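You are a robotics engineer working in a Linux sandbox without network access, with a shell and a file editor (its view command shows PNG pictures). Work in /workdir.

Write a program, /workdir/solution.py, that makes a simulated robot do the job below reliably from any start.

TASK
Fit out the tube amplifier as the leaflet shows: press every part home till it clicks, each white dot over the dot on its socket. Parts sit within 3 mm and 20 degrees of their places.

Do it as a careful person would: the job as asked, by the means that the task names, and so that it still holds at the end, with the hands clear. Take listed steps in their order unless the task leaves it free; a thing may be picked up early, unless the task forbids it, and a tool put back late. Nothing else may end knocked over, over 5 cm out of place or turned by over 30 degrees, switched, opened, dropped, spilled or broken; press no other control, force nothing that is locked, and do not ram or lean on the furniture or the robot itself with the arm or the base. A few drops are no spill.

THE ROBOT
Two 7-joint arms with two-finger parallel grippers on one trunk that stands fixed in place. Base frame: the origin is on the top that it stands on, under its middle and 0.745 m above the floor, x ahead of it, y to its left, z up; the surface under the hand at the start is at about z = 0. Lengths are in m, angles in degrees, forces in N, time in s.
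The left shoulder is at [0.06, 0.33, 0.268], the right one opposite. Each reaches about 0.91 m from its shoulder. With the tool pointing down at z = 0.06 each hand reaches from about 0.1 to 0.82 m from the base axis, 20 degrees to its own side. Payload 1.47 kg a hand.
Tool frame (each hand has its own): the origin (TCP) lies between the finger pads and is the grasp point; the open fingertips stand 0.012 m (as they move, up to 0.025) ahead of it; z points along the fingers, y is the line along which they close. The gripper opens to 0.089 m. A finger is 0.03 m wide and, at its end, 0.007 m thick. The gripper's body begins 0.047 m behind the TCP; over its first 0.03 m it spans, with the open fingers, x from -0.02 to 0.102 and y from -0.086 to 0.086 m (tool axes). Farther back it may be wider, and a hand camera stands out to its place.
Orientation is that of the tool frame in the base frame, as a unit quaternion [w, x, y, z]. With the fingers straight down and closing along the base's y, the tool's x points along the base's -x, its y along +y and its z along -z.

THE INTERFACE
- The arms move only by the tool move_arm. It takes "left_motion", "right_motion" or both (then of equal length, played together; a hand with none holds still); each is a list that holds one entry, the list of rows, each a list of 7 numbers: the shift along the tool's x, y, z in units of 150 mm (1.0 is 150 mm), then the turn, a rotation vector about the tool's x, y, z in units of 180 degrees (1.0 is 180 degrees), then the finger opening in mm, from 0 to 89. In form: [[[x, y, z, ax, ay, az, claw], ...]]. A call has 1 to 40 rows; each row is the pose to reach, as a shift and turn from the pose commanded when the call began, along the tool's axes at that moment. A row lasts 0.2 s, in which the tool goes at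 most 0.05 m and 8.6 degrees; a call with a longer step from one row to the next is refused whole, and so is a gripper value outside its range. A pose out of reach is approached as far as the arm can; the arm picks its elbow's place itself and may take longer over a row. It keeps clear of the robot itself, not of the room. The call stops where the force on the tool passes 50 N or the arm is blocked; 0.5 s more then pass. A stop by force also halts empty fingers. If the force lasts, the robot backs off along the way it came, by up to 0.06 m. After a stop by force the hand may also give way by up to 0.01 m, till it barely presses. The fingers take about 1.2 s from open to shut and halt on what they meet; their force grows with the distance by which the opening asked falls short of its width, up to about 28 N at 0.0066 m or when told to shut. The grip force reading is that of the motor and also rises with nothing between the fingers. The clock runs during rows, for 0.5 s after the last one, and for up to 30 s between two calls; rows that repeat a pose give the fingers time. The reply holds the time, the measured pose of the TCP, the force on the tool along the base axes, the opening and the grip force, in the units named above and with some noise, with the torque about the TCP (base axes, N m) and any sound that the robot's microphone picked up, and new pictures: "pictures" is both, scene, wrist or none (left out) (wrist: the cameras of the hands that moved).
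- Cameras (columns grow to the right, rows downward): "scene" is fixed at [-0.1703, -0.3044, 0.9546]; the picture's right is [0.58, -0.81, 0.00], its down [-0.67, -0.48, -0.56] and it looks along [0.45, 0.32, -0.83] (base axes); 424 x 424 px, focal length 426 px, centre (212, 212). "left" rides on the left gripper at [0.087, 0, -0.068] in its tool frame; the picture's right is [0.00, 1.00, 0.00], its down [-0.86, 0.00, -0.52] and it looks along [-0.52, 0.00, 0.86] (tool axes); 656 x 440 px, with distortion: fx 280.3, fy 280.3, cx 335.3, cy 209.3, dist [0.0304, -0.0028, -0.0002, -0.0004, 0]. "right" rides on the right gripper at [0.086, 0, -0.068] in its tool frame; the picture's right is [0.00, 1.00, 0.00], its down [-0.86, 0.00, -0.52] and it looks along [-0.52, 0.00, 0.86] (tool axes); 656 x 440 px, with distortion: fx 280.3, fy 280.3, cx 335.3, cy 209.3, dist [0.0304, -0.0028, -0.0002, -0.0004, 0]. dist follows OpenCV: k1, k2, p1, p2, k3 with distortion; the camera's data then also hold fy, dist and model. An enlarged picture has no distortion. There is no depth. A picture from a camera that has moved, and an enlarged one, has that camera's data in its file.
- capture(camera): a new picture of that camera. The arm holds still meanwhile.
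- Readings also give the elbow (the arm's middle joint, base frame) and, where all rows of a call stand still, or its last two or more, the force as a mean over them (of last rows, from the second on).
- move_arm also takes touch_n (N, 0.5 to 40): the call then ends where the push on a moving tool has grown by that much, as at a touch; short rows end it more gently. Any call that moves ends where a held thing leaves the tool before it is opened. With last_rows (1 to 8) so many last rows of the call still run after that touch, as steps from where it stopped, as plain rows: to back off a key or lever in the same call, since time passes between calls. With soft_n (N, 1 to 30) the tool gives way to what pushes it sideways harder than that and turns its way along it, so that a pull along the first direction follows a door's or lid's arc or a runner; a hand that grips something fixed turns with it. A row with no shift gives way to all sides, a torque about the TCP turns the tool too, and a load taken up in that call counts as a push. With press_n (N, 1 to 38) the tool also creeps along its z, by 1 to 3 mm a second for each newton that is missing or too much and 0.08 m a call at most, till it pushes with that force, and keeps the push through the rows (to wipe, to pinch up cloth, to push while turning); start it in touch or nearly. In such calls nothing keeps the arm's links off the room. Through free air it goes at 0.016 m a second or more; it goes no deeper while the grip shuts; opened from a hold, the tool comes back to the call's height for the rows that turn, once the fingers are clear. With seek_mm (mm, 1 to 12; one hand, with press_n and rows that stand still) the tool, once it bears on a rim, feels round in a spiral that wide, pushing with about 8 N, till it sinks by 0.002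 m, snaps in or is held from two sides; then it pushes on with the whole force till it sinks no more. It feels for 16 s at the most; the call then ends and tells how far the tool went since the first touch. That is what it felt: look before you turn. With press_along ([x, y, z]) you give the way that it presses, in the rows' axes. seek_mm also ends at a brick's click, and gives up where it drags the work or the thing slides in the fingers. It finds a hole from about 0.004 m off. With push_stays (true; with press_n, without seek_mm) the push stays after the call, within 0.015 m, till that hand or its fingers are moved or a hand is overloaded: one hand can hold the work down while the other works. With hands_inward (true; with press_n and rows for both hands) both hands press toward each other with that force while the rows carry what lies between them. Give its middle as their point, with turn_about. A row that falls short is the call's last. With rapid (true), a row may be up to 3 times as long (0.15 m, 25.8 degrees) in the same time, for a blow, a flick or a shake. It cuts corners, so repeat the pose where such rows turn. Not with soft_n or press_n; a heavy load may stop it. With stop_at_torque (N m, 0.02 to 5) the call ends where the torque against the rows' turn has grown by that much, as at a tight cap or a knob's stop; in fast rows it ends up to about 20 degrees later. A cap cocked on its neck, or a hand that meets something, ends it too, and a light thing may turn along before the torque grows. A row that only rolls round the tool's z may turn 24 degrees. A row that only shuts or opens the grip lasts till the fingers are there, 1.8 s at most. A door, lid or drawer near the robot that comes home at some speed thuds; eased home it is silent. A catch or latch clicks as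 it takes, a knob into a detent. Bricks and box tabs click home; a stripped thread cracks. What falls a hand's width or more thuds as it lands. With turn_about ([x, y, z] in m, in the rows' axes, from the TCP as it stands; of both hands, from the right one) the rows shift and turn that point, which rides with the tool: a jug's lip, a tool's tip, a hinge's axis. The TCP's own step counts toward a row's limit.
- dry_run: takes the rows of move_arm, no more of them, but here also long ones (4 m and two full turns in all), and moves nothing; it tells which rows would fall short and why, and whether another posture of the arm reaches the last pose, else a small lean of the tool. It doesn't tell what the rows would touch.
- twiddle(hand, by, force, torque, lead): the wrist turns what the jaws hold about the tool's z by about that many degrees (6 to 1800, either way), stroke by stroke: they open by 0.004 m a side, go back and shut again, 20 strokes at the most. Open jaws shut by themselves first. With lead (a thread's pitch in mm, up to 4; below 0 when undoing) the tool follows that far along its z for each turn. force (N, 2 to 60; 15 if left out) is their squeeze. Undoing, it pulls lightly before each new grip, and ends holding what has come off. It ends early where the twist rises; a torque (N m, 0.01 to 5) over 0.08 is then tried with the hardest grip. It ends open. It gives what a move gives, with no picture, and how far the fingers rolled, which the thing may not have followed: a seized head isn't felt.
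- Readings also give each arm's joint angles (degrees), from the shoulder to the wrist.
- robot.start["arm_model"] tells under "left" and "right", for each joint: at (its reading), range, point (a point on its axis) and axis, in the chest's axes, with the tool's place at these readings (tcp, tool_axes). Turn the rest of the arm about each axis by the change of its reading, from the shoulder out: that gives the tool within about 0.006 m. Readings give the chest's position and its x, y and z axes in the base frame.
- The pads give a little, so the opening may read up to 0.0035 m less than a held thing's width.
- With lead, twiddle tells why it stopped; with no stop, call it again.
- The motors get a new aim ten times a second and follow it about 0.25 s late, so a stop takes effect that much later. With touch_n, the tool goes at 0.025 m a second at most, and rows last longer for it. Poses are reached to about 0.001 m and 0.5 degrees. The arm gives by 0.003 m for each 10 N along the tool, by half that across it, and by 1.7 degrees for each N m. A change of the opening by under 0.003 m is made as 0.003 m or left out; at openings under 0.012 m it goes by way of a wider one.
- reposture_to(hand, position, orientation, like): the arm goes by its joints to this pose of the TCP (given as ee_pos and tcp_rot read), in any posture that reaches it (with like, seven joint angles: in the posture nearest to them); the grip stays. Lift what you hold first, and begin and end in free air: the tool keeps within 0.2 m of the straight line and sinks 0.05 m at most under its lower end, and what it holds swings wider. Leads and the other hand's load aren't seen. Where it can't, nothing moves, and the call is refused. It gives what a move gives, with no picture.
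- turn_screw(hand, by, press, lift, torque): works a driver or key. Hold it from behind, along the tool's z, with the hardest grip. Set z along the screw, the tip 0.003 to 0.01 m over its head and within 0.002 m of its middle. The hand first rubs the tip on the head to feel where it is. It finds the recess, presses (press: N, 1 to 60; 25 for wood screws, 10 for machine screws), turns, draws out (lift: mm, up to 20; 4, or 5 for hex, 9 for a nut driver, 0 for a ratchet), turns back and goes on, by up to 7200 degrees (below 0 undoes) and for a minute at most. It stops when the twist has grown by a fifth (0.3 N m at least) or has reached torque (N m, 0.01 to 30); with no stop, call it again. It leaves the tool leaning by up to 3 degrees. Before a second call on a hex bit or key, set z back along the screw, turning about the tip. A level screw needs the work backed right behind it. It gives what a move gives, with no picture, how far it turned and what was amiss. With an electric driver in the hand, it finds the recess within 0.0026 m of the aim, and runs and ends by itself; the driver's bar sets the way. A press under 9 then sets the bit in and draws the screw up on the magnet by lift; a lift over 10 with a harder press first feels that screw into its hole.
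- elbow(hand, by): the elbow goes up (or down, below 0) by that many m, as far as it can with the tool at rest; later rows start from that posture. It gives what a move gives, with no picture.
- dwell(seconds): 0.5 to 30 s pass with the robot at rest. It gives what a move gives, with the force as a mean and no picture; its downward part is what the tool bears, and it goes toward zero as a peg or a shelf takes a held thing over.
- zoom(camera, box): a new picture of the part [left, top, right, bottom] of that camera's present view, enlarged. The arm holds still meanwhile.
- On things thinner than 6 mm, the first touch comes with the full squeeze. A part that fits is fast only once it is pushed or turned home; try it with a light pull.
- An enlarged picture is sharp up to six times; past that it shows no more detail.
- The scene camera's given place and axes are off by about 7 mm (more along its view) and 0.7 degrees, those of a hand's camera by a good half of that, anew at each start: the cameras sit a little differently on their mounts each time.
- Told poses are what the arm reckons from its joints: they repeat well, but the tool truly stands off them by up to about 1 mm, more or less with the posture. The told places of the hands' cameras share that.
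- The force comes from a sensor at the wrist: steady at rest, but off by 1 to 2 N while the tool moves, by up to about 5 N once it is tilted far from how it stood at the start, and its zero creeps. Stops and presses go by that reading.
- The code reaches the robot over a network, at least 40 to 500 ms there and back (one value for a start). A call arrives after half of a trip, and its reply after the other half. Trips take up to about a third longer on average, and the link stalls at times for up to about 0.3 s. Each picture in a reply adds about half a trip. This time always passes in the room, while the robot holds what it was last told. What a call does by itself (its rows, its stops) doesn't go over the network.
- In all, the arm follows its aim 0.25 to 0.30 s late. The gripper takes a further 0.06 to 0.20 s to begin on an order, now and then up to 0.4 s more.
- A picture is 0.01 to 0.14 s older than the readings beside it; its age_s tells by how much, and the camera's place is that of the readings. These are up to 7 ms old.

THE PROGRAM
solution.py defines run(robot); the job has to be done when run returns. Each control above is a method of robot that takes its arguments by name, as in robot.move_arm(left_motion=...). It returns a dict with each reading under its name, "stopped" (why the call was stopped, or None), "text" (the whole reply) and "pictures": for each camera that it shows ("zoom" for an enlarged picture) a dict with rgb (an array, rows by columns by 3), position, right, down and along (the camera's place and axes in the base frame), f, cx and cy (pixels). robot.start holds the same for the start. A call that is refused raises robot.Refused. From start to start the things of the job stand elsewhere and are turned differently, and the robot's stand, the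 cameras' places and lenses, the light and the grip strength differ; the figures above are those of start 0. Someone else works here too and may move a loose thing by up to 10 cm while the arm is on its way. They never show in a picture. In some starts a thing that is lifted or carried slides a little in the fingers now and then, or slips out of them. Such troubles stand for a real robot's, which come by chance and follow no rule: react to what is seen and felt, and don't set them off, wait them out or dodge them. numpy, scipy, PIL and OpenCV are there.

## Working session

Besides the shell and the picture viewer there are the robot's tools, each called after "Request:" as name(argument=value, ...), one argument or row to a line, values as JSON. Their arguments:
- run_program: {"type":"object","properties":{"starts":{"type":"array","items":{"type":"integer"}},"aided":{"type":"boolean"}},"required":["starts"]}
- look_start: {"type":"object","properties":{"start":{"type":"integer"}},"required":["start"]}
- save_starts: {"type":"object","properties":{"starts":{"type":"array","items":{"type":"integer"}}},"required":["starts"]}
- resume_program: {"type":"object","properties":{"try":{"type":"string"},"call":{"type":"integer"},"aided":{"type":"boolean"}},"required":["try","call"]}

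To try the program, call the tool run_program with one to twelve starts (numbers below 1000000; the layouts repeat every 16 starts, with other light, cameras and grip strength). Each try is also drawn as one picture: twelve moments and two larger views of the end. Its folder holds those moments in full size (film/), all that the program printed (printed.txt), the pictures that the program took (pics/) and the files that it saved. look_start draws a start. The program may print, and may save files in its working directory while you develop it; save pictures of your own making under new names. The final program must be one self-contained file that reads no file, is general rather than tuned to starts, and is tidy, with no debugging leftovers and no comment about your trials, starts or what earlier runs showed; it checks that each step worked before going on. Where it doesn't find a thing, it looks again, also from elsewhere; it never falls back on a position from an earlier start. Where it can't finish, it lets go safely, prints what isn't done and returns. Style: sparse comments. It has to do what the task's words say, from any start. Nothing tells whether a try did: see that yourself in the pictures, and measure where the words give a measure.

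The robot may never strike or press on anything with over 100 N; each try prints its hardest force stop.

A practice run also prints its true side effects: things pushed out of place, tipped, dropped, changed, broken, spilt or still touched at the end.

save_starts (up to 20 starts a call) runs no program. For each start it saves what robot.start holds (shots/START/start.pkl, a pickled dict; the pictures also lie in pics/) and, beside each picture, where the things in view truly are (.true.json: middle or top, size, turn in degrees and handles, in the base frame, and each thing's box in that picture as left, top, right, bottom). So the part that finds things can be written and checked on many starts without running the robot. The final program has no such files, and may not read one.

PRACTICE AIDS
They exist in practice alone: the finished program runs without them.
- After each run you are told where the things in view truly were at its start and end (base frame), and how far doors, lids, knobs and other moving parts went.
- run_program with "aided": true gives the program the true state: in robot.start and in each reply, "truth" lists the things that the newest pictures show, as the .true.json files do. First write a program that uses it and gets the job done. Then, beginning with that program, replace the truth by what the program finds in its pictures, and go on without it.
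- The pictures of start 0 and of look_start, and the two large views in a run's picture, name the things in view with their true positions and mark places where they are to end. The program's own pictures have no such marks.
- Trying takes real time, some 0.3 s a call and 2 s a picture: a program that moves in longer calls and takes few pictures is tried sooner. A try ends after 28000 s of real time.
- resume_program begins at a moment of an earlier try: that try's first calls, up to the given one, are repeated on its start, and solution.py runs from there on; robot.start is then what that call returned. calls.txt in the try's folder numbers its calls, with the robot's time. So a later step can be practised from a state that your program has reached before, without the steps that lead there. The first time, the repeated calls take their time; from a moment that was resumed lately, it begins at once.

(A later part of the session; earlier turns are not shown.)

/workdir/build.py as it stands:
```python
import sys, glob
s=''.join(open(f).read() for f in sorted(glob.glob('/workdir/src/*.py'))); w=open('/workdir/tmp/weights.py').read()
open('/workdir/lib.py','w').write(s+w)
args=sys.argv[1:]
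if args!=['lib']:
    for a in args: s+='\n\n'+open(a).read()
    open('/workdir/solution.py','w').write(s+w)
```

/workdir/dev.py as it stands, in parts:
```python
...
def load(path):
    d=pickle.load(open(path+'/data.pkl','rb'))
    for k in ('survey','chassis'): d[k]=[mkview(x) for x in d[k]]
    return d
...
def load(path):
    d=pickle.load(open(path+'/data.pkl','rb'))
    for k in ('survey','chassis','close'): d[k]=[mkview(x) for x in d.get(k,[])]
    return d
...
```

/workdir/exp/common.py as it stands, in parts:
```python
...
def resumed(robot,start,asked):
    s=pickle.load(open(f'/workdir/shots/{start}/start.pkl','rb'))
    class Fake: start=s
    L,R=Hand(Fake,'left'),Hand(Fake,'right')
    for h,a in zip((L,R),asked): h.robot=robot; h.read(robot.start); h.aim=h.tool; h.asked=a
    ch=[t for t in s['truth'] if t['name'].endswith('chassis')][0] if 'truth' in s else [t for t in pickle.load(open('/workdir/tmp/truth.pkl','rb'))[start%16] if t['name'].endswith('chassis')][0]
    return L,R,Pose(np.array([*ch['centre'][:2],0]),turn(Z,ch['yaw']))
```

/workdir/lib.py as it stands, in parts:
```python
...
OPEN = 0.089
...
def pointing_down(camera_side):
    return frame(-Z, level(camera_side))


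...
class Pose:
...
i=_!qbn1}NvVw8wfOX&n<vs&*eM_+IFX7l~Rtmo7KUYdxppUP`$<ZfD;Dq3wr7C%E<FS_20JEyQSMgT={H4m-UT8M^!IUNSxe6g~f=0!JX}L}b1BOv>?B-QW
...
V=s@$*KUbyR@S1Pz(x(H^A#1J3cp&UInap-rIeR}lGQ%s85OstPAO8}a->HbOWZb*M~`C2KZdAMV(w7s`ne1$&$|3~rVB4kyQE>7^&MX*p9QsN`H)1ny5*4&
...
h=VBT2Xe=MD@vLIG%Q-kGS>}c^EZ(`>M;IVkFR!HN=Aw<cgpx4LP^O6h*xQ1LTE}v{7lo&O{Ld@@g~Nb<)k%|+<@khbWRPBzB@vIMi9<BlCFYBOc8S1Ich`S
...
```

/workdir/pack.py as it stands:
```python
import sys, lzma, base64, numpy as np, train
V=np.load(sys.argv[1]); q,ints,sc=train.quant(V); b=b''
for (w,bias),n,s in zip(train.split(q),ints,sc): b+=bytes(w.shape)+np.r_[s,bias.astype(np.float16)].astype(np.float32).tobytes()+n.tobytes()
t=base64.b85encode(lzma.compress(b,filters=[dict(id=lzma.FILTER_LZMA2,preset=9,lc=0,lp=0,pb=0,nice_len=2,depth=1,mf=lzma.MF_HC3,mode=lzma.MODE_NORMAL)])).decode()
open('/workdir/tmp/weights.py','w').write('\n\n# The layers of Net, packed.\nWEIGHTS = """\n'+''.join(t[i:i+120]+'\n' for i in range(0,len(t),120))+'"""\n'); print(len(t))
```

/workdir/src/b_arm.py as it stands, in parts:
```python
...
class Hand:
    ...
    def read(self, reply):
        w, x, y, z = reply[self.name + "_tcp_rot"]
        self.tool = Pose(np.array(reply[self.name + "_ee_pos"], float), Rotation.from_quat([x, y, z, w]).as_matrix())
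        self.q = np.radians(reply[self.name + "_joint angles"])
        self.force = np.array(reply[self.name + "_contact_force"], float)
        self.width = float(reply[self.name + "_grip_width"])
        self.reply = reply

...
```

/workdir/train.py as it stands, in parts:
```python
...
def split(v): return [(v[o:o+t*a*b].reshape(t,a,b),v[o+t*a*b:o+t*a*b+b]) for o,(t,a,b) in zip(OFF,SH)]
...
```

```bash
cd /workdir; tail -1 tmp/train4.log; grep -v "^\[.*fetch" runs/018_start0/log.txt | cut -c1-330 | sed -n '20,400p' | grep -v "pred true\|before true" | awk 'NR<200'
```

```text
50000 [0.2907 0.0795 0.0445 0.0586] 4352
[61 161s]     chassis [0.9 0.7 0. ] 0.93 491
[61 161s]     hover true-est [ 0.2 -0.   0.8] tilt 1 0 yaw -175.0 177
[77 182s]     heard: snap
[77 182s]     offset 0 snap True 55.2:0/1 54.1:0/0 52.8:-0/1 51.8:-0/1 50.4:-0/1 49.0:0/1 48.0:-0/1 47.7:1/1 47.6:2/2 47.6:4/1 47.5:8/2 47.5:9/2 47.2:11/2 47.1:13/4 46.3:14/7
[80 186s]     home true-est [0.9 0.7 0. ] tilt 0 0 yaw -175.0 177
[84 203s] take left [420. 554.  60.] 
[85 205s]     refine [-0.9  0.9  3.9  0.4 -0.2  3.9] 0.78
[87 210s]     grip crown cost 0.0 lean 0 w 28.4 open 44 F [ 0.4 -0.5 -0.1]
[88 212s]     width 29.1 force 27.6 [ 0.3 -0.4  0.2]
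[89 214s] inspect left
[105 238s]     measure [-4.2  1.   5.4  5.6 -0.5  5.9] 0.42 266
[105 238s]     seen true-est [0.1 3.5 4.3] tilt 44 50 yaw 3.0 173
[105 238s]     dot -170 53
[105 238s] press_home left ('power tube', (0.056, 0.008))
[112 255s]     chassis [0.8 0.9 0. ] 0.87 465
[112 255s]     hover true-est [-0.4 -0.7 -0.8] tilt 1 0 yaw 175.0 176
[128 276s]     heard: snap
[128 276s]     offset 0 snap True 55.8:-1/1 54.8:-1/1 53.6:-1/1 52.7:-1/1 51.2:-1/1 50.0:-1/1 48.7:-0/1 47.5:-0/1 47.1:2/1 47.1:3/1 47.0:8/2 46.8:11/3 46.7:13/4 46.6:15/4 45.8:17/8
[131 280s]     home true-est [0.8 0.3 0.5] tilt 0 0 yaw 176.0 177
[133 288s] take left [420. 421.  60.] 
[134 290s]     refine [-1.2  1.7  2.  -0.4  0.1  2. ] 0.91
[136 296s]     grip crown cost 0.0 lean 0 w 28.4 open 44 F [ 0.1 -1.2  0.2]
[137 298s]     width 29.7 force 27.9 [ 0.1 -0.9  0.7]
[138 300s] inspect left
[152 320s]     measure [ 1.5 -1.5  6.3 -3.   0.8  6.4] 0.27 176
[152 320s]     seen true-est [0.3 4.  4.9] tilt 44 44 yaw -48.0 94
[152 320s]     dot -140 96
[152 320s] press_home left ('power tube', (-0.056, 0.008))
[154 331s]     chassis [1.6 0.6 0. ] 0.71 448
[154 331s]     hover true-est [-0.5 -0.2 -0.5] tilt 1 0 yaw 167.0 176
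[169 351s]     heard: snap
[169 351s]     offset 2 snap True 56.2:-1/1 55.1:-1/1 54.1:-0/1 53.6:2/2 52.8:4/3 52.8:6/4 49.1:-0/3 47.3:0/3 47.0:1/2 46.9:4/4 46.8:6/5 46.8:8/3 46.7:11/5 45.7:13/7
[172 356s]     home true-est [1.  0.  0.5] tilt 0 0 yaw 167.0 177
[174 364s] take left [370. 578.  24.] 
[175 370s]     refine [ 0.2  0.2  1.3 -1.2 -0.2  0.8] 0.91
[177 375s]     grip waist cost 0.2 lean 0 w 31.0 open 47 F [ 0.7 -1.5  0. ]
[178 377s]     width 32.4 force 27.8 [ 0.5 -1.2  0.2]
[179 379s] pass_over left
[181 389s]     confirm [ 0.4  6.1  2.5  1.1 -5.1 -0.7] 0.45 0.23
[182 393s]     grip crown cost 0.0 lean 45 w 28.4 open 44 F [-0.8 -1.8  1.6]
[183 395s]     width 28.5 force 28.0 [-0.3 -3.4  1.6]
[185 398s] inspect right 
[198 414s]     measure [ 0.  -0.1  5.3 -1.5 -0.3  5.3] 0.52 336
[198 414s]     seen true-est [ 0.5 -2.8  3.3] tilt 46 46 yaw -141.0 -35
[198 414s]     dot -105 131
[198 414s] press_home right ('power tube', (0.108, 0.008))
[200 422s]     chassis [0.6 0.4 0. ] 0.9 564
[200 422s]     hover true-est [-0.1 -0.4 -1.5] tilt 1 0 yaw 177.0 177
[208 434s]     offset 3 snap False 55.9:-0/0 55.5:1/0 55.5:5/1 55.4:6/1 55.4:8/2 55.4:10/2 55.4:13/3
[230 462s]     heard: snap
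[230 462s]     offset 0 snap True 55.7:0/0 54.8:0/0 53.2:0/0 52.5:1/1 51.1:-0/1 50.1:0/3 48.9:0/2 47.4:0/1 47.0:2/1 46.9:5/1 46.8:7/2 46.8:9/3 46.7:11/4 46.6:13/5 46.6:14/4 46.5:18/6 46.4:19/6 45.9:20/5 45.9:21/6 45.0:24/13
[233 466s]     home true-est [0.7 0.1 0.5] tilt 0 0 yaw 177.0 177
[241 480s] take left [262. 341.  26.] 
[251 488s]     refine [ 0.3 -0.   1.1 -0.2 -0.6  0.2] 0.97
[253 493s]     grip waist cost 0.4 lean 11 w 31.0 open 47 F [ 0.4 -1.2  0.5]
[254 495s]     width 31.5 force 28.0 [ 0.2 -1.5  0.9]
[255 497s] pass_over left
[257 509s]     confirm [-3.5  1.1  2.5 -3.6  1.3  2. ] 0.57 0.39
[258 513s]     grip crown cost 0.0 lean 45 w 28.4 open 44 F [-0.9 -1.8  1.4]
[259 514s]     width 28.8 force 27.5 [-0.2 -3.8  1.3]
[261 518s] inspect right 
[274 534s]     measure [ 0.1 -0.3  3.3  0.2 -0.6  3.3] 0.52 329
[274 534s]     seen true-est [ 0.1 -1.9  3. ] tilt 45 45 yaw -152.0 35
[274 534s]     dot -171 133
[274 534s] press_home right ('power tube', (-0.108, 0.008))
[277 551s]     chassis [0.6 1.  0. ] 0.87 230
[277 551s]     hover true-est [-0.1 -0.   0.7] tilt 0 0 yaw 178.0 176
[297 577s]     heard: snap
[297 577s]     offset 1.2 snap True 54.7:-0/0 53.7:-0/0 52.5:-0/0 51.2:-0/0 49.9:-0/0 48.9:-0/0 48.0:-0/0 47.9:2/0 47.9:4/1 47.9:6/2 47.8:7/2 47.8:9/4 47.8:13/5 47.7:14/6 47.7:16/5 47.6:17/7 47.6:19/6 47.5:20/7 46.4:23/14
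[300 581s]     home true-est [0.1 0.2 0.5] tilt 0 0 yaw 178.0 177
[304 598s] take left [275. 557.  26.] 
[305 604s]     refine [ 1.2  0.2  4.2  0.2 -1.   0.4] 0.87
[307 609s]     grip waist cost 0.2 lean 0 w 32.0 open 48 F [ 0.6 -1.9  0.6]
[308 611s]     width 32.4 force 28.1 [ 0.7 -1.8  0.9]
[309 613s] pass_over left
[311 624s]     confirm [-3.6 -5.8  2.5 -3.1  2.  -1.1] 0.45 0.14
[312 629s]     grip crown cost 0.0 lean 45 w 32.0 open 48 F [-0.9 -1.5  1.1]
[313 631s]     width 32.4 force 27.8 [-1.2 -1.2  1.4]
[315 634s] inspect right 
[328 650s]     measure [ 0.4  0.4  0.5 -0.  -0.8  0.5] 0.46 182
[328 650s]     seen true-est [-0.5 -0.4  1.2] tilt 45 46 yaw -140.0 -40
[328 650s]     dot -101 107
[328 650s] press_home right ('capacitor', (0.11, -0.044))
[330 659s]     chassis [0.7 0.1 0. ] 0.77 515
[330 659s]     hover true-est [0.1 0.1 0.6] tilt 0 0 yaw 179.0 177
[347 682s]     heard: snap
[347 682s]     offset 0 snap True 55.6:-0/1 54.5:0/1 54.1:2/0 53.5:3/1 53.2:4/2 52.1:5/2 51.7:6/2 51.5:7/3 51.1:9/3 50.7:11/3 50.5:12/2 50.1:13/2 50.0:14/3 49.7:15/3 47.3:13/1 46.5:14/3
[350 686s]     home true-est [0.6 1.1 0.5] tilt 2 0 yaw 178.0 177
[353 699s] take left [360. 291.  16.] 
[354 702s]     refine [-1.2  0.2  3.5 -0.4 -2.4  1.4] 0.91
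[356 707s]     grip waist cost 1.4 lean 0 w 32.0 open 42 F [ 0.6 -1.9  0.4]
[357 708s]     width 32.4 force 28.1 [ 1.  -1.7  0.6]
[358 710s] pass_over left
[360 720s]     confirm [-2.9  0.6  1.8 -2.9  1.4 -1.2] 0.59 0.26
[361 725s]     grip crown cost 0.0 lean 45 w 32.0 open 48 F [-0.9 -1.3  1. ]
[362 726s]     width 32.4 force 27.3 [-1.4 -2.3  1.1]
[364 730s] inspect right 
[377 745s]     measure [ 0.9  1.4  0.6 -1.1 -1.9  0.7] 0.54 220
[377 745s]     seen true-est [-0.3 -0.6  1.3] tilt 45 48 yaw 143.0 -38
[377 745s]     dot 166 139
[377 745s] press_home right ('capacitor', (-0.11, -0.044))
[379 754s]     chassis [0.9 1.1 0. ] 0.8 229
[379 754s]     hover true-est [-0.5  0.7  0.4] tilt 0 0 yaw 179.0 177
[408 792s]     offset 2 snap False 54.9:0/0 53.7:0/0 53.6:2/1 53.4:3/1 53.3:5/3 52.9:5/2 52.4:7/3 52.3:8/3 51.1:9/4 51.1:10/5 50.9:11/5 50.6:13/5 50.3:14/6 49.9:16/5 49.7:17/6 49.6:18/6 49.3:19/6 49.0:20/6 48.8:22/6 45.9:19/6 45.9:21/9 45.9:22/9 45.9:26/11 45.9:27/10 45.8:28/11 45.0:28/11 44.0:28/9 42.6:28/11
[409 793s] SETBACK the right hand stopped short: None
[411 796s] press_home right ('capacitor', (-0.11, -0.044))
[413 800s]     chassis [0.8 1.4 0. ] 0.73 244
[413 800s]     hover true-est [-1.  -0.1  5. ] tilt 1 0 yaw 180.0 176
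[442 838s]     offset 2 snap False 55.7:0/0 54.6:-0/0 54.4:1/1 54.1:4/2 54.0:5/2 53.6:7/3 53.0:8/3 51.8:9/4 51.8:10/4 51.6:12/5 51.3:13/5 51.1:14/6 50.9:16/6 50.7:17/6 50.5:18/6 50.3:20/6 50.2:20/6 49.5:21/5 49.4:23/6 48.9:23/6 46.4:21/6 46.4:24/8 46.4:25/9 46.3:27/10 46.2:28/11 45.1:28/11 43.8:28/11 43.0:28/9
[443 839s] SETBACK the right hand stopped short: None
[445 842s] press_home right ('capacitor', (-0.11, -0.044))
[447 845s]     chassis [1.2 1.3 0. ] 0.76 254
[447 845s]     hover true-est [-1.4  0.1  8.4] tilt 1 0 yaw -180.0 176
[475 882s]     heard: snap
[475 882s]     offset 2 snap True 56.3:-0/0 54.6:0/0 53.0:-0/0 51.8:-0/0 50.7:-0/1 49.3:-0/0 48.3:-0/0 47.3:-0/0 46.5:1/1 46.3:2/1 45.5:3/1 45.1:5/2 44.6:6/3 44.5:7/3 44.1:9/4 43.1:9/4 43.1:10/5 42.9:12/6 42.7:13/6 42.3:14/7 42.0:16/8 41.7:17/7 41.6:19/7 41.3:20/8 41.0:22/8 40.7:22/8 36.9:18/7
[478 886s]     home true-est [2.  0.4 0.5] tilt 2 0 yaw -180.0 177
[482 904s] take right [ 347. -284.   20.] 
[483 910s]     refine [-0.6 -0.7 -0.2  0.4 -0.5 -2. ] 0.97
[485 915s]     grip waist cost 0.4 lean 0 w 20.8 open 37 F [ 0.   0.  -0.2]
[486 917s]     width 20.4 force 27.6 [0.1 0.3 0. ]
[487 919s] pass_over right
[490 933s]     confirm [0. 0. 0. 0. 0. 0.] 0.0 0.1
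[491 938s]     grip crown cost 0.0 lean 45 w 20.8 open 37 F [ 0.1 -2.1  0.7]
[492 939s]     width 20.4 force 27.7 [ 0.8 -0.1  0.4]
[494 943s] inspect left 
[507 957s]     measure [ 0.9  1.5  0.4 -4.5 -2.3  0.8] 0.37 49
[507 957s]     seen true-est [0.3 0.  2.1] tilt 45 51 yaw -98.0 -29
[507 957s] press_home left ('small tube', (0, -0.04))
[509 965s]     chassis [-0.1  0.7  0. ] 0.52 392
[509 965s]     hover true-est [-0.4  0.1  0.9] tilt 1 0 yaw -139.0 -63
[521 981s]     heard: snap
[521 981s]     offset 0 snap True 55.5:0/2 54.8:1/2 54.0:2/2 51.6:1/1 50.5:1/2 49.8:2/2 49.7:4/2 49.6:6/1 49.6:9/1 49.5:12/1 48.6:15/3
[524 985s]     home true-est [ 1.  -0.3  2.5] tilt 0 0 yaw -139.0 177
[527 997s] take right [ 285. -130.   21.] 
[528 1001s]     refine [-0.2 -0.5 -1.5 -0.8 -0.1 -2.5] 0.99
[530 1006s]     grip waist cost 0.4 lean 0 w 20.8 open 37 F [-0.1  0.4  0.1]
[531 1008s]     width 20.7 force 27.6 [0.1 0.1 0.2]
[532 1010s] pass_over right
[534 1021s]     confirm [0. 0. 0. 0. 0. 0.] 0.0 0.11
[535 1025s]     grip crown cost 0.0 lean 45 w 20.8 open 37 F [ 0.6 -2.7  0.3]
[536 1027s]     width 20.7 force 28.4 [ 0.7 -1.   0.3]
[538 1031s] inspect left 
[551 1045s]     measure [  5.8   2.4  -0.1 -12.8  -4.7   3.5] 0.47 37
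[551 1045s]     seen true-est [1.2 4.8 0.6] tilt 44 27 yaw 16.0 91
[551 1045s] press_home left ('small tube', (0.055, -0.04))
[553 1050s] SETBACK the left hand stopped short: None
[555 1053s] press_home left ('small tube', (0.055, -0.04))
[557 1056s] SETBACK the left hand stopped short: None
[559 1059s] press_home left ('small tube', (0.055, -0.04))
[561 1061s] SETBACK the left hand stopped short: None
[563 1064s] press_home left ('small tube', (0.055, -0.04))
[565 1067s] SETBACK the left hand stopped short: None
[567 1070s] press_home left ('small tube', (0.055, -0.04))
[569 1073s] SETBACK the left hand stopped short: None
[571 1076s] press_home left ('small tube', (0.055, -0.04))
[573 1079s] SETBACK the left hand stopped short: None
[575 1081s] press_home left ('small tube', (0.055, -0.04))
[577 1084s] SETBACK the left hand stopped short: None
[579 1087s] press_home left ('small tube', (0.055, -0.04))
[581 1090s] SETBACK the left hand stopped short: None
[583 1093s] press_home left ('small tube', (0.055, -0.04))
[585 1096s] SETBACK the left hand stopped short: None
```

```bash
cd /workdir; cut -c1-330 runs/018_start1/log.txt | tail -32
```

```text
[69 152s]     heard: snap
[69 152s]     offset 1 snap True 54.8:0/1 54.6:0/1 53.2:0/2 52.8:2/2 50.0:0/3 50.0:0/2 48.2:-0/3 47.2:0/2 47.2:3/4 47.1:4/4 47.1:6/4 47.0:10/6 46.9:13/8 46.7:14/8 45.7:16/12
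[72 155s]     home true-est [ 0.5 -0.1  0. ] tilt 0 0 yaw -87.0 -91
[72 155s] fetch power tube
[77 173s] take left [421. 488.  60.] 
[78 175s]     refine [-3.5  0.5  2.7 -1.4  0.3  2.7] 0.9
[80 179s]     grip crown cost 0.0 lean 0 w 28.4 open 44 F [ 0.3 -0.2  0.3]
[80 179s]     before true-est [-0.6  0.   0. ] tilt 0 0 yaw -115.0 90
[81 181s]     width 29.7 force 27.7 [ 0.3 -0.1  0.5]
[82 182s] inspect left
[98 201s]     measure [-7.   0.3  4.3  5.5 -0.3  5.1] 0.5 318
[98 201s]     pred true-est [-0.3 -1.5  0.2] tilt 44 44 yaw -22.0 174
[98 201s]     seen true-est [-0.3  2.3  3.1] tilt 44 52 yaw -22.0 173
[98 201s]     dot 157 65
[98 201s] press_home left ('power tube', (0.056, 0.008))
[100 205s] SETBACK the left hand stopped short: None
[102 207s] press_home left ('power tube', (0.056, 0.008))
[104 209s] SETBACK the left hand stopped short: None
[106 211s] press_home left ('power tube', (0.056, 0.008))
[108 213s] SETBACK the left hand stopped short: None
[110 215s] press_home left ('power tube', (0.056, 0.008))
[112 217s] SETBACK the left hand stopped short: None
[114 219s] press_home left ('power tube', (0.056, 0.008))
[116 221s] SETBACK the left hand stopped short: None
[118 223s] press_home left ('power tube', (0.056, 0.008))
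[120 225s] SETBACK the left hand stopped short: None
[122 227s] press_home left ('power tube', (0.056, 0.008))
[124 229s] SETBACK the left hand stopped short: None
[126 231s] press_home left ('power tube', (0.056, 0.008))
[128 233s] SETBACK the left hand stopped short: None
[130 235s] press_home left ('power tube', (0.056, 0.008))
[132 237s] SETBACK the left hand stopped short: None
```

```bash
cd /workdir; ls runs/018_start1; sed -n '95,106p' runs/018_start1/calls.txt | cut -c1-600; cat exp/common.py; python3 - <<'E'
import pickle,numpy as np
np.set_printoptions(precision=3,suppress=True)
f=open('runs/018_start1/views.pkl','rb'); V=[]
while True:
    try: V.append(pickle.load(f))
    except EOFError: break
print(len(V)); v=V[-1]; print(v['n'],v['hands'][0][0],v['hands'][1][0])
E
```

```text
calls.txt
film
film.png
log.txt
pics
printed.txt
solution.py
views.pkl
95 200.1 s move_arm
96 200.1 s capture
97 201.0 s move_arm
98 201.1 s capture
99 204.4 s move_arm
100 205.2 s move_arm
101 206.3 s move_arm
102 207.2 s move_arm
103 208.4 s move_arm
104 209.2 s move_arm
105 210.2 s move_arm
106 211.2 s move_arm
import pickle, time, re
np.set_printoptions(precision=4,suppress=True,linewidth=170)
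PICS=[]
def keep(v,tag=''):
    PICS.append(v.__dict__|{'told':(v.told.p,v.told.R),'pose':None,'tool':(v.tool.p,v.tool.R),'tag':tag,'cache':{}})
def say(h,tag):
    r=h.reply
    extra=[l for l in r['text'].split('\n') if not re.match(r'(left|right)[_ ]|chest|time_s|truth|stopped',l)]
    print(f"{tag}: t={r['time_s']:.0f} p={h.tool.p} F={h.force} w={h.width*1000:.1f} g={r[h.name+'_grip_force']} stop={(r['stopped'] or '')[:22]}",' | '.join(extra)[:300])
def things(h,name):
    for t in h.reply.get('truth',[]):
        if name in t['name']: print('   ',t['name'],t['centre'],t['yaw'],t['tilt'])
def labels(k):
    out=[]
    for l in pickle.load(open(f'/workdir/tmp/lab{k}.pkl','rb')):
        kind=KINDS[l['kind']]; ax=np.sin(np.radians(l['tilt']))*level(l['az'])+np.cos(np.radians(l['tilt']))*Z
        out.append((kind,along(np.array(l['true'])-ax*kind.length/2,ax)))
    return out
def resumed(robot,start,asked):
    s=pickle.load(open(f'/workdir/shots/{start}/start.pkl','rb'))
    class Fake: start=s
    L,R=Hand(Fake,'left'),Hand(Fake,'right')
    for h,a in zip((L,R),asked): h.robot=robot; h.read(robot.start); h.aim=h.tool; h.asked=a
    ch=[t for t in s['truth'] if t['name'].endswith('chassis')][0] if 'truth' in s else [t for t in pickle.load(open('/workdir/tmp/truth.pkl','rb'))[start%16] if t['name'].endswith('chassis')][0]
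    return L,R,Pose(np.array([*ch['centre'][:2],0]),turn(Z,ch['yaw']))
40
98 (array([ 0.316, -0.003,  0.297]), array([[ 0.079,  0.997,  0.009],
       [ 0.714, -0.05 , -0.699],
       [-0.696,  0.061, -0.715]])) (array([ 0.32 , -0.104,  0.312]), array([[ 0.003, -1.   , -0.003],
       [-0.709, -0.004,  0.705],
       [-0.705, -0.   , -0.709]]))
```

View /workdir/runs/018_start1/film.png

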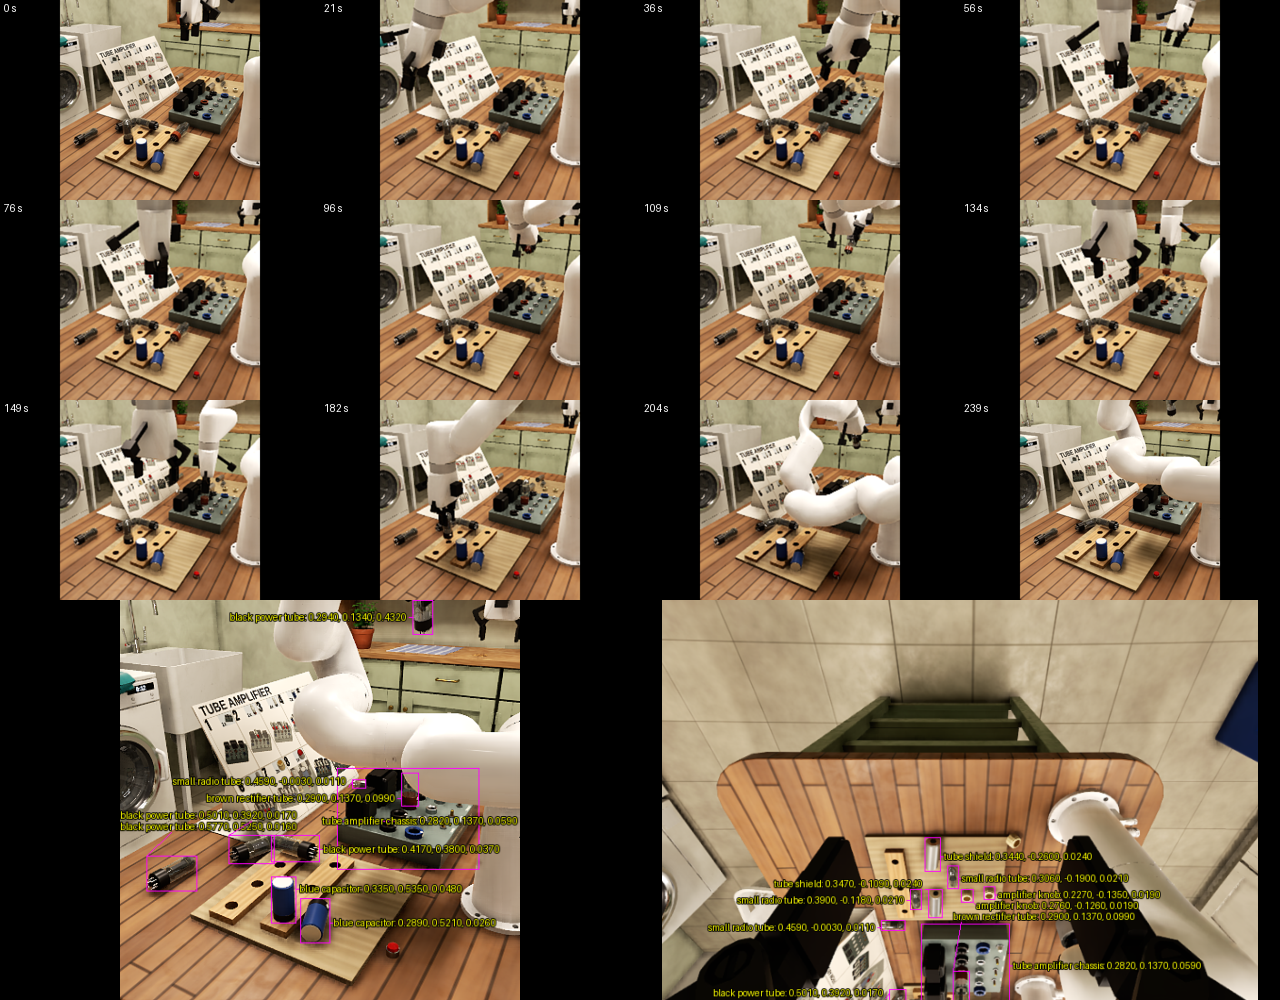

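```bash
cd /workdir; cat > exp/t6.py <<'E'
def run(robot):
    L,R,C=resumed(robot,1,(0,OPEN))
    def st(tag,h=L): print(tag,round(h.reply['time_s'],1),'q',np.degrees(h.q).round(),'elbow',np.round(h.reply[h.name+'_elbow'],3),'p',h.tool.p, [l[:200] for l in h.reply['text'].split('\n') if not re.match(r'(left|right)[_ ]|chest|time_s|truth',l)])
    st('start'); st('R',R)
    print(np.degrees(L.chain.low),np.degrees(L.chain.high))
    for by in (0.05,0.2,0.2):
        try:
            r=robot.elbow(hand='left',by=by); L.read(r); st('elbow %.2f'%by)
        except robot.Refused as e: print('refused',e)
    L.aim=L.tool
    goal=Pose(np.array([.3,.2,.3]),pointing_down(0))
    q=Rotation.from_matrix(goal.R).as_quat()
    r=robot.reposture_to(hand='left',position=list(goal.p),orientation=[q[3],*q[:3]],like=[-20,-30,0,100,0,90,0]); L.read(r); st('reposture')
    goal=Pose(np.array([.3,.5,.3]),pointing_down(170))
    q=Rotation.from_matrix(goal.R).as_quat()
    r=robot.reposture_to(hand='left',position=list(goal.p),orientation=[q[3],*q[:3]],like=[20,-30,0,100,0,90,0]); L.read(r); st('reposture')
E
export OMP_NUM_THREADS=1; python3 pack.py tmp/net4.npy; python3 build.py exp/common.py exp/t6.py; python3 - <<'E'
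import pickle,numpy as np
np.set_printoptions(precision=3,suppress=True)
s=pickle.load(open('/workdir/shots/1/start.pkl','rb'))
for k,v in s['arm_model']['left'].items(): print(k,np.array(v).tolist())
print(s['left_joint angles'],s['right_joint angles'])
E
```

```text
84905
at [64.04, -26.16, -25.74, 124.39, -11.27, 79.76, -137.27]
range [[-175.0, 175.0], [-116.0, 118.0], [-175.0, 175.0], [-3.0, 181.0], [-175.0, 175.0], [-95.0, 178.0], [-175.0, 175.0]]
point [[0.06, 0.33, 0.0], [0.06, 0.33, 0.0], [0.0035, 0.4461, 0.263], [0.0425, 0.418, 0.2839], [0.3105, 0.1914, 0.2973], [0.3105, 0.1914, 0.2973], [0.3663, 0.14, 0.2002]]
axis [[0.0, 0.0, -1.0], [0.8991, 0.4377, 0.0], [0.193, -0.3964, -0.8976], [0.6393, 0.7448, -0.1915], [-0.7233, 0.6669, 0.1792], [0.678, 0.7351, 0.0007], [0.0006, -0.0015, 1.0]]
slides [False, False, False, False, False, False, False]
tcp [0.3662, 0.1403, 0.0504]
tool_axes [[-1.0, -0.0008, 0.0006], [-0.0008, 1.0, 0.0015], [-0.0006, 0.0015, -1.0]]
[64.0, -26.2, -25.7, 124.4, -11.3, 79.8, -137.3] [47.1, -17.5, -9.8, 113.3, -3.0, 84.0, -141.9]
```

Request:
resume_program(
  try="018_start1",
  call=100,
)

```text
start 1: the program ran to its end; ended at 216 s after 5 calls; force stops 0; side effects: ta power2 is still touched; picture: runs/019_start1/film.png
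truly, at the start (base frame, m): tube amplifier chassis middle [0.282, 0.137, 0.059], turned -91.0 degrees; black power tube middle [0.577, 0.525, 0.016], turned -179.0 degrees; black power tube middle [0.42, 0.488, 0.06], turned -115.0 degrees; black power tube middle [0.417, 0.38, 0.037], turned 90.0 degrees; black power tube middle [0.501, 0.392, 0.017], turned -23.0 degrees; brown rectifier tube middle [0.295, 0.356, 0.029], turned 11.0 degrees; blue capacitor middle [0.335, 0.535, 0.048], turned -68.0 degrees; blue capacitor middle [0.289, 0.521, 0.026], turned 20.0 degrees; small radio tube middle [0.306, -0.19, 0.021], turned -176.0 degrees; tube shield middle [0.569, -0.201, 0.014], turned 179.0 degrees; small radio tube middle [0.459, -0.003, 0.011], turned -1.0 degrees; tube shield middle [0.347, -0.109, 0.024], turned -55.0 degrees; small radio tube middle [0.39, -0.118, 0.021], turned 180.0 degrees; tube shield middle [0.344, -0.26, 0.024], turned -56.0 degrees; amplifier knob middle [0.227, -0.135, 0.019], turned -179.0 degrees; amplifier knob middle [0.276, -0.126, 0.019], turned 169.0 degrees
truly, at the end (base frame, m): tube amplifier chassis middle [0.282, 0.137, 0.059], turned -91.0 degrees; black power tube middle [0.577, 0.525, 0.016], turned -179.0 degrees; black power tube middle [0.301, 0.5, 0.262], turned 55.0 degrees; black power tube middle [0.417, 0.38, 0.037], turned 90.0 degrees; black power tube middle [0.501, 0.392, 0.017], turned -23.0 degrees; brown rectifier tube middle [0.29, 0.137, 0.099], turned -87.0 degrees; blue capacitor middle [0.335, 0.535, 0.048], turned -68.0 degrees; blue capacitor middle [0.289, 0.521, 0.026], turned 20.0 degrees; small radio tube middle [0.306, -0.19, 0.021], turned -176.0 degrees; tube shield middle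 [0.569, -0.201, 0.014], turned 179.0 degrees; small radio tube middle [0.459, -0.003, 0.011], turned -1.0 degrees; tube shield middle [0.347, -0.109, 0.024], turned -55.0 degrees; small radio tube middle [0.39, -0.118, 0.021], turned 180.0 degrees; tube shield middle [0.344, -0.26, 0.024], turned -56.0 degrees; amplifier knob middle [0.227, -0.135, 0.019], turned -179.0 degrees; amplifier knob middle [0.276, -0.126, 0.019], turned 169.0 degrees
start 205.2 q [ 143. -116.  -50.  144.  -84.   90. -175.] elbow [0.306 0.467 0.171] p [ 0.3146 -0.0025  0.2975] []
R 205.2 q [-71. -38.  21. 137.  13.  79.  33.] elbow [ 0.032 -0.192  0.53 ] p [ 0.2802 -0.5394  0.2906] []
[-175. -116. -175.   -3. -175.  -95. -175.] [175. 118. 175. 181. 175. 178. 175.]
elbow 0.05 206.2 q [ 143. -116.  -50.  144.  -84.   90. -175.] elbow [0.306 0.467 0.171] p [ 0.3148 -0.0025  0.2972] []
elbow 0.20 207.1 q [ 143. -116.  -50.  144.  -84.   90. -175.] elbow [0.306 0.467 0.171] p [ 0.3148 -0.0025  0.2972] []
elbow 0.20 207.9 q [ 143. -116.  -50.  144.  -84.   90. -175.] elbow [0.306 0.467 0.171] p [ 0.3148 -0.0025  0.2972] []
reposture 212.5 q [-29. -56.  36. 138.  29.  92.  -6.] elbow [-0.117  0.195  0.466] p [0.3002 0.2    0.2999] []
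reposture 215.5 q [-88. -48.  36. 136.  26.  87. 106.] elbow [0.083 0.138 0.495] p [0.3003 0.5005 0.3002] []
```

```bash
cd /workdir
cat > vw.py <<'E'
import pickle,cv2,numpy as np
def views(d):
    f=open(d+'/views.pkl','rb'); V=[]
    while True:
        try: V.append(pickle.load(f))
        except Exception: return V
def rgb(v): return cv2.imdecode(v['jpg'],1)
E
python3 - <<'E'
from vw import *
V=views('runs/018_start0')
sel=[v for v in V if 315<=v['n']<=352]
print([(v['n'],v['hand'],v['stack'][2:4]) for v in sel])
ims=[rgb(v)[:,:,::-1] for v in sel]
row1=np.hstack([cv2.resize(i[80:330,235:435],None,fx=2,fy=2,interpolation=cv2.INTER_CUBIC) for i in ims[:4]])
row2=np.hstack([cv2.resize(i[100:380,135:535],None,fx=2,fy=2,interpolation=cv2.INTER_CUBIC) for i in ims[6:8]])
cv2.imwrite('tmp/v.png',np.vstack([row1,row2]))
E
```

```text
[(318, 'left', ['inspect', 'g']), (320, 'left', ['inspect', 'g']), (322, 'left', ['inspect', 'g']), (324, 'left', ['inspect', 'g']), (326, 'left', ['inspect', 'g']), (328, 'left', ['inspect', 'g']), (330, 'right', ['travel', 'press_home']), (350, 'right', ['push', 'press_home']), (352, 'left', ['travel', 'look'])]
```

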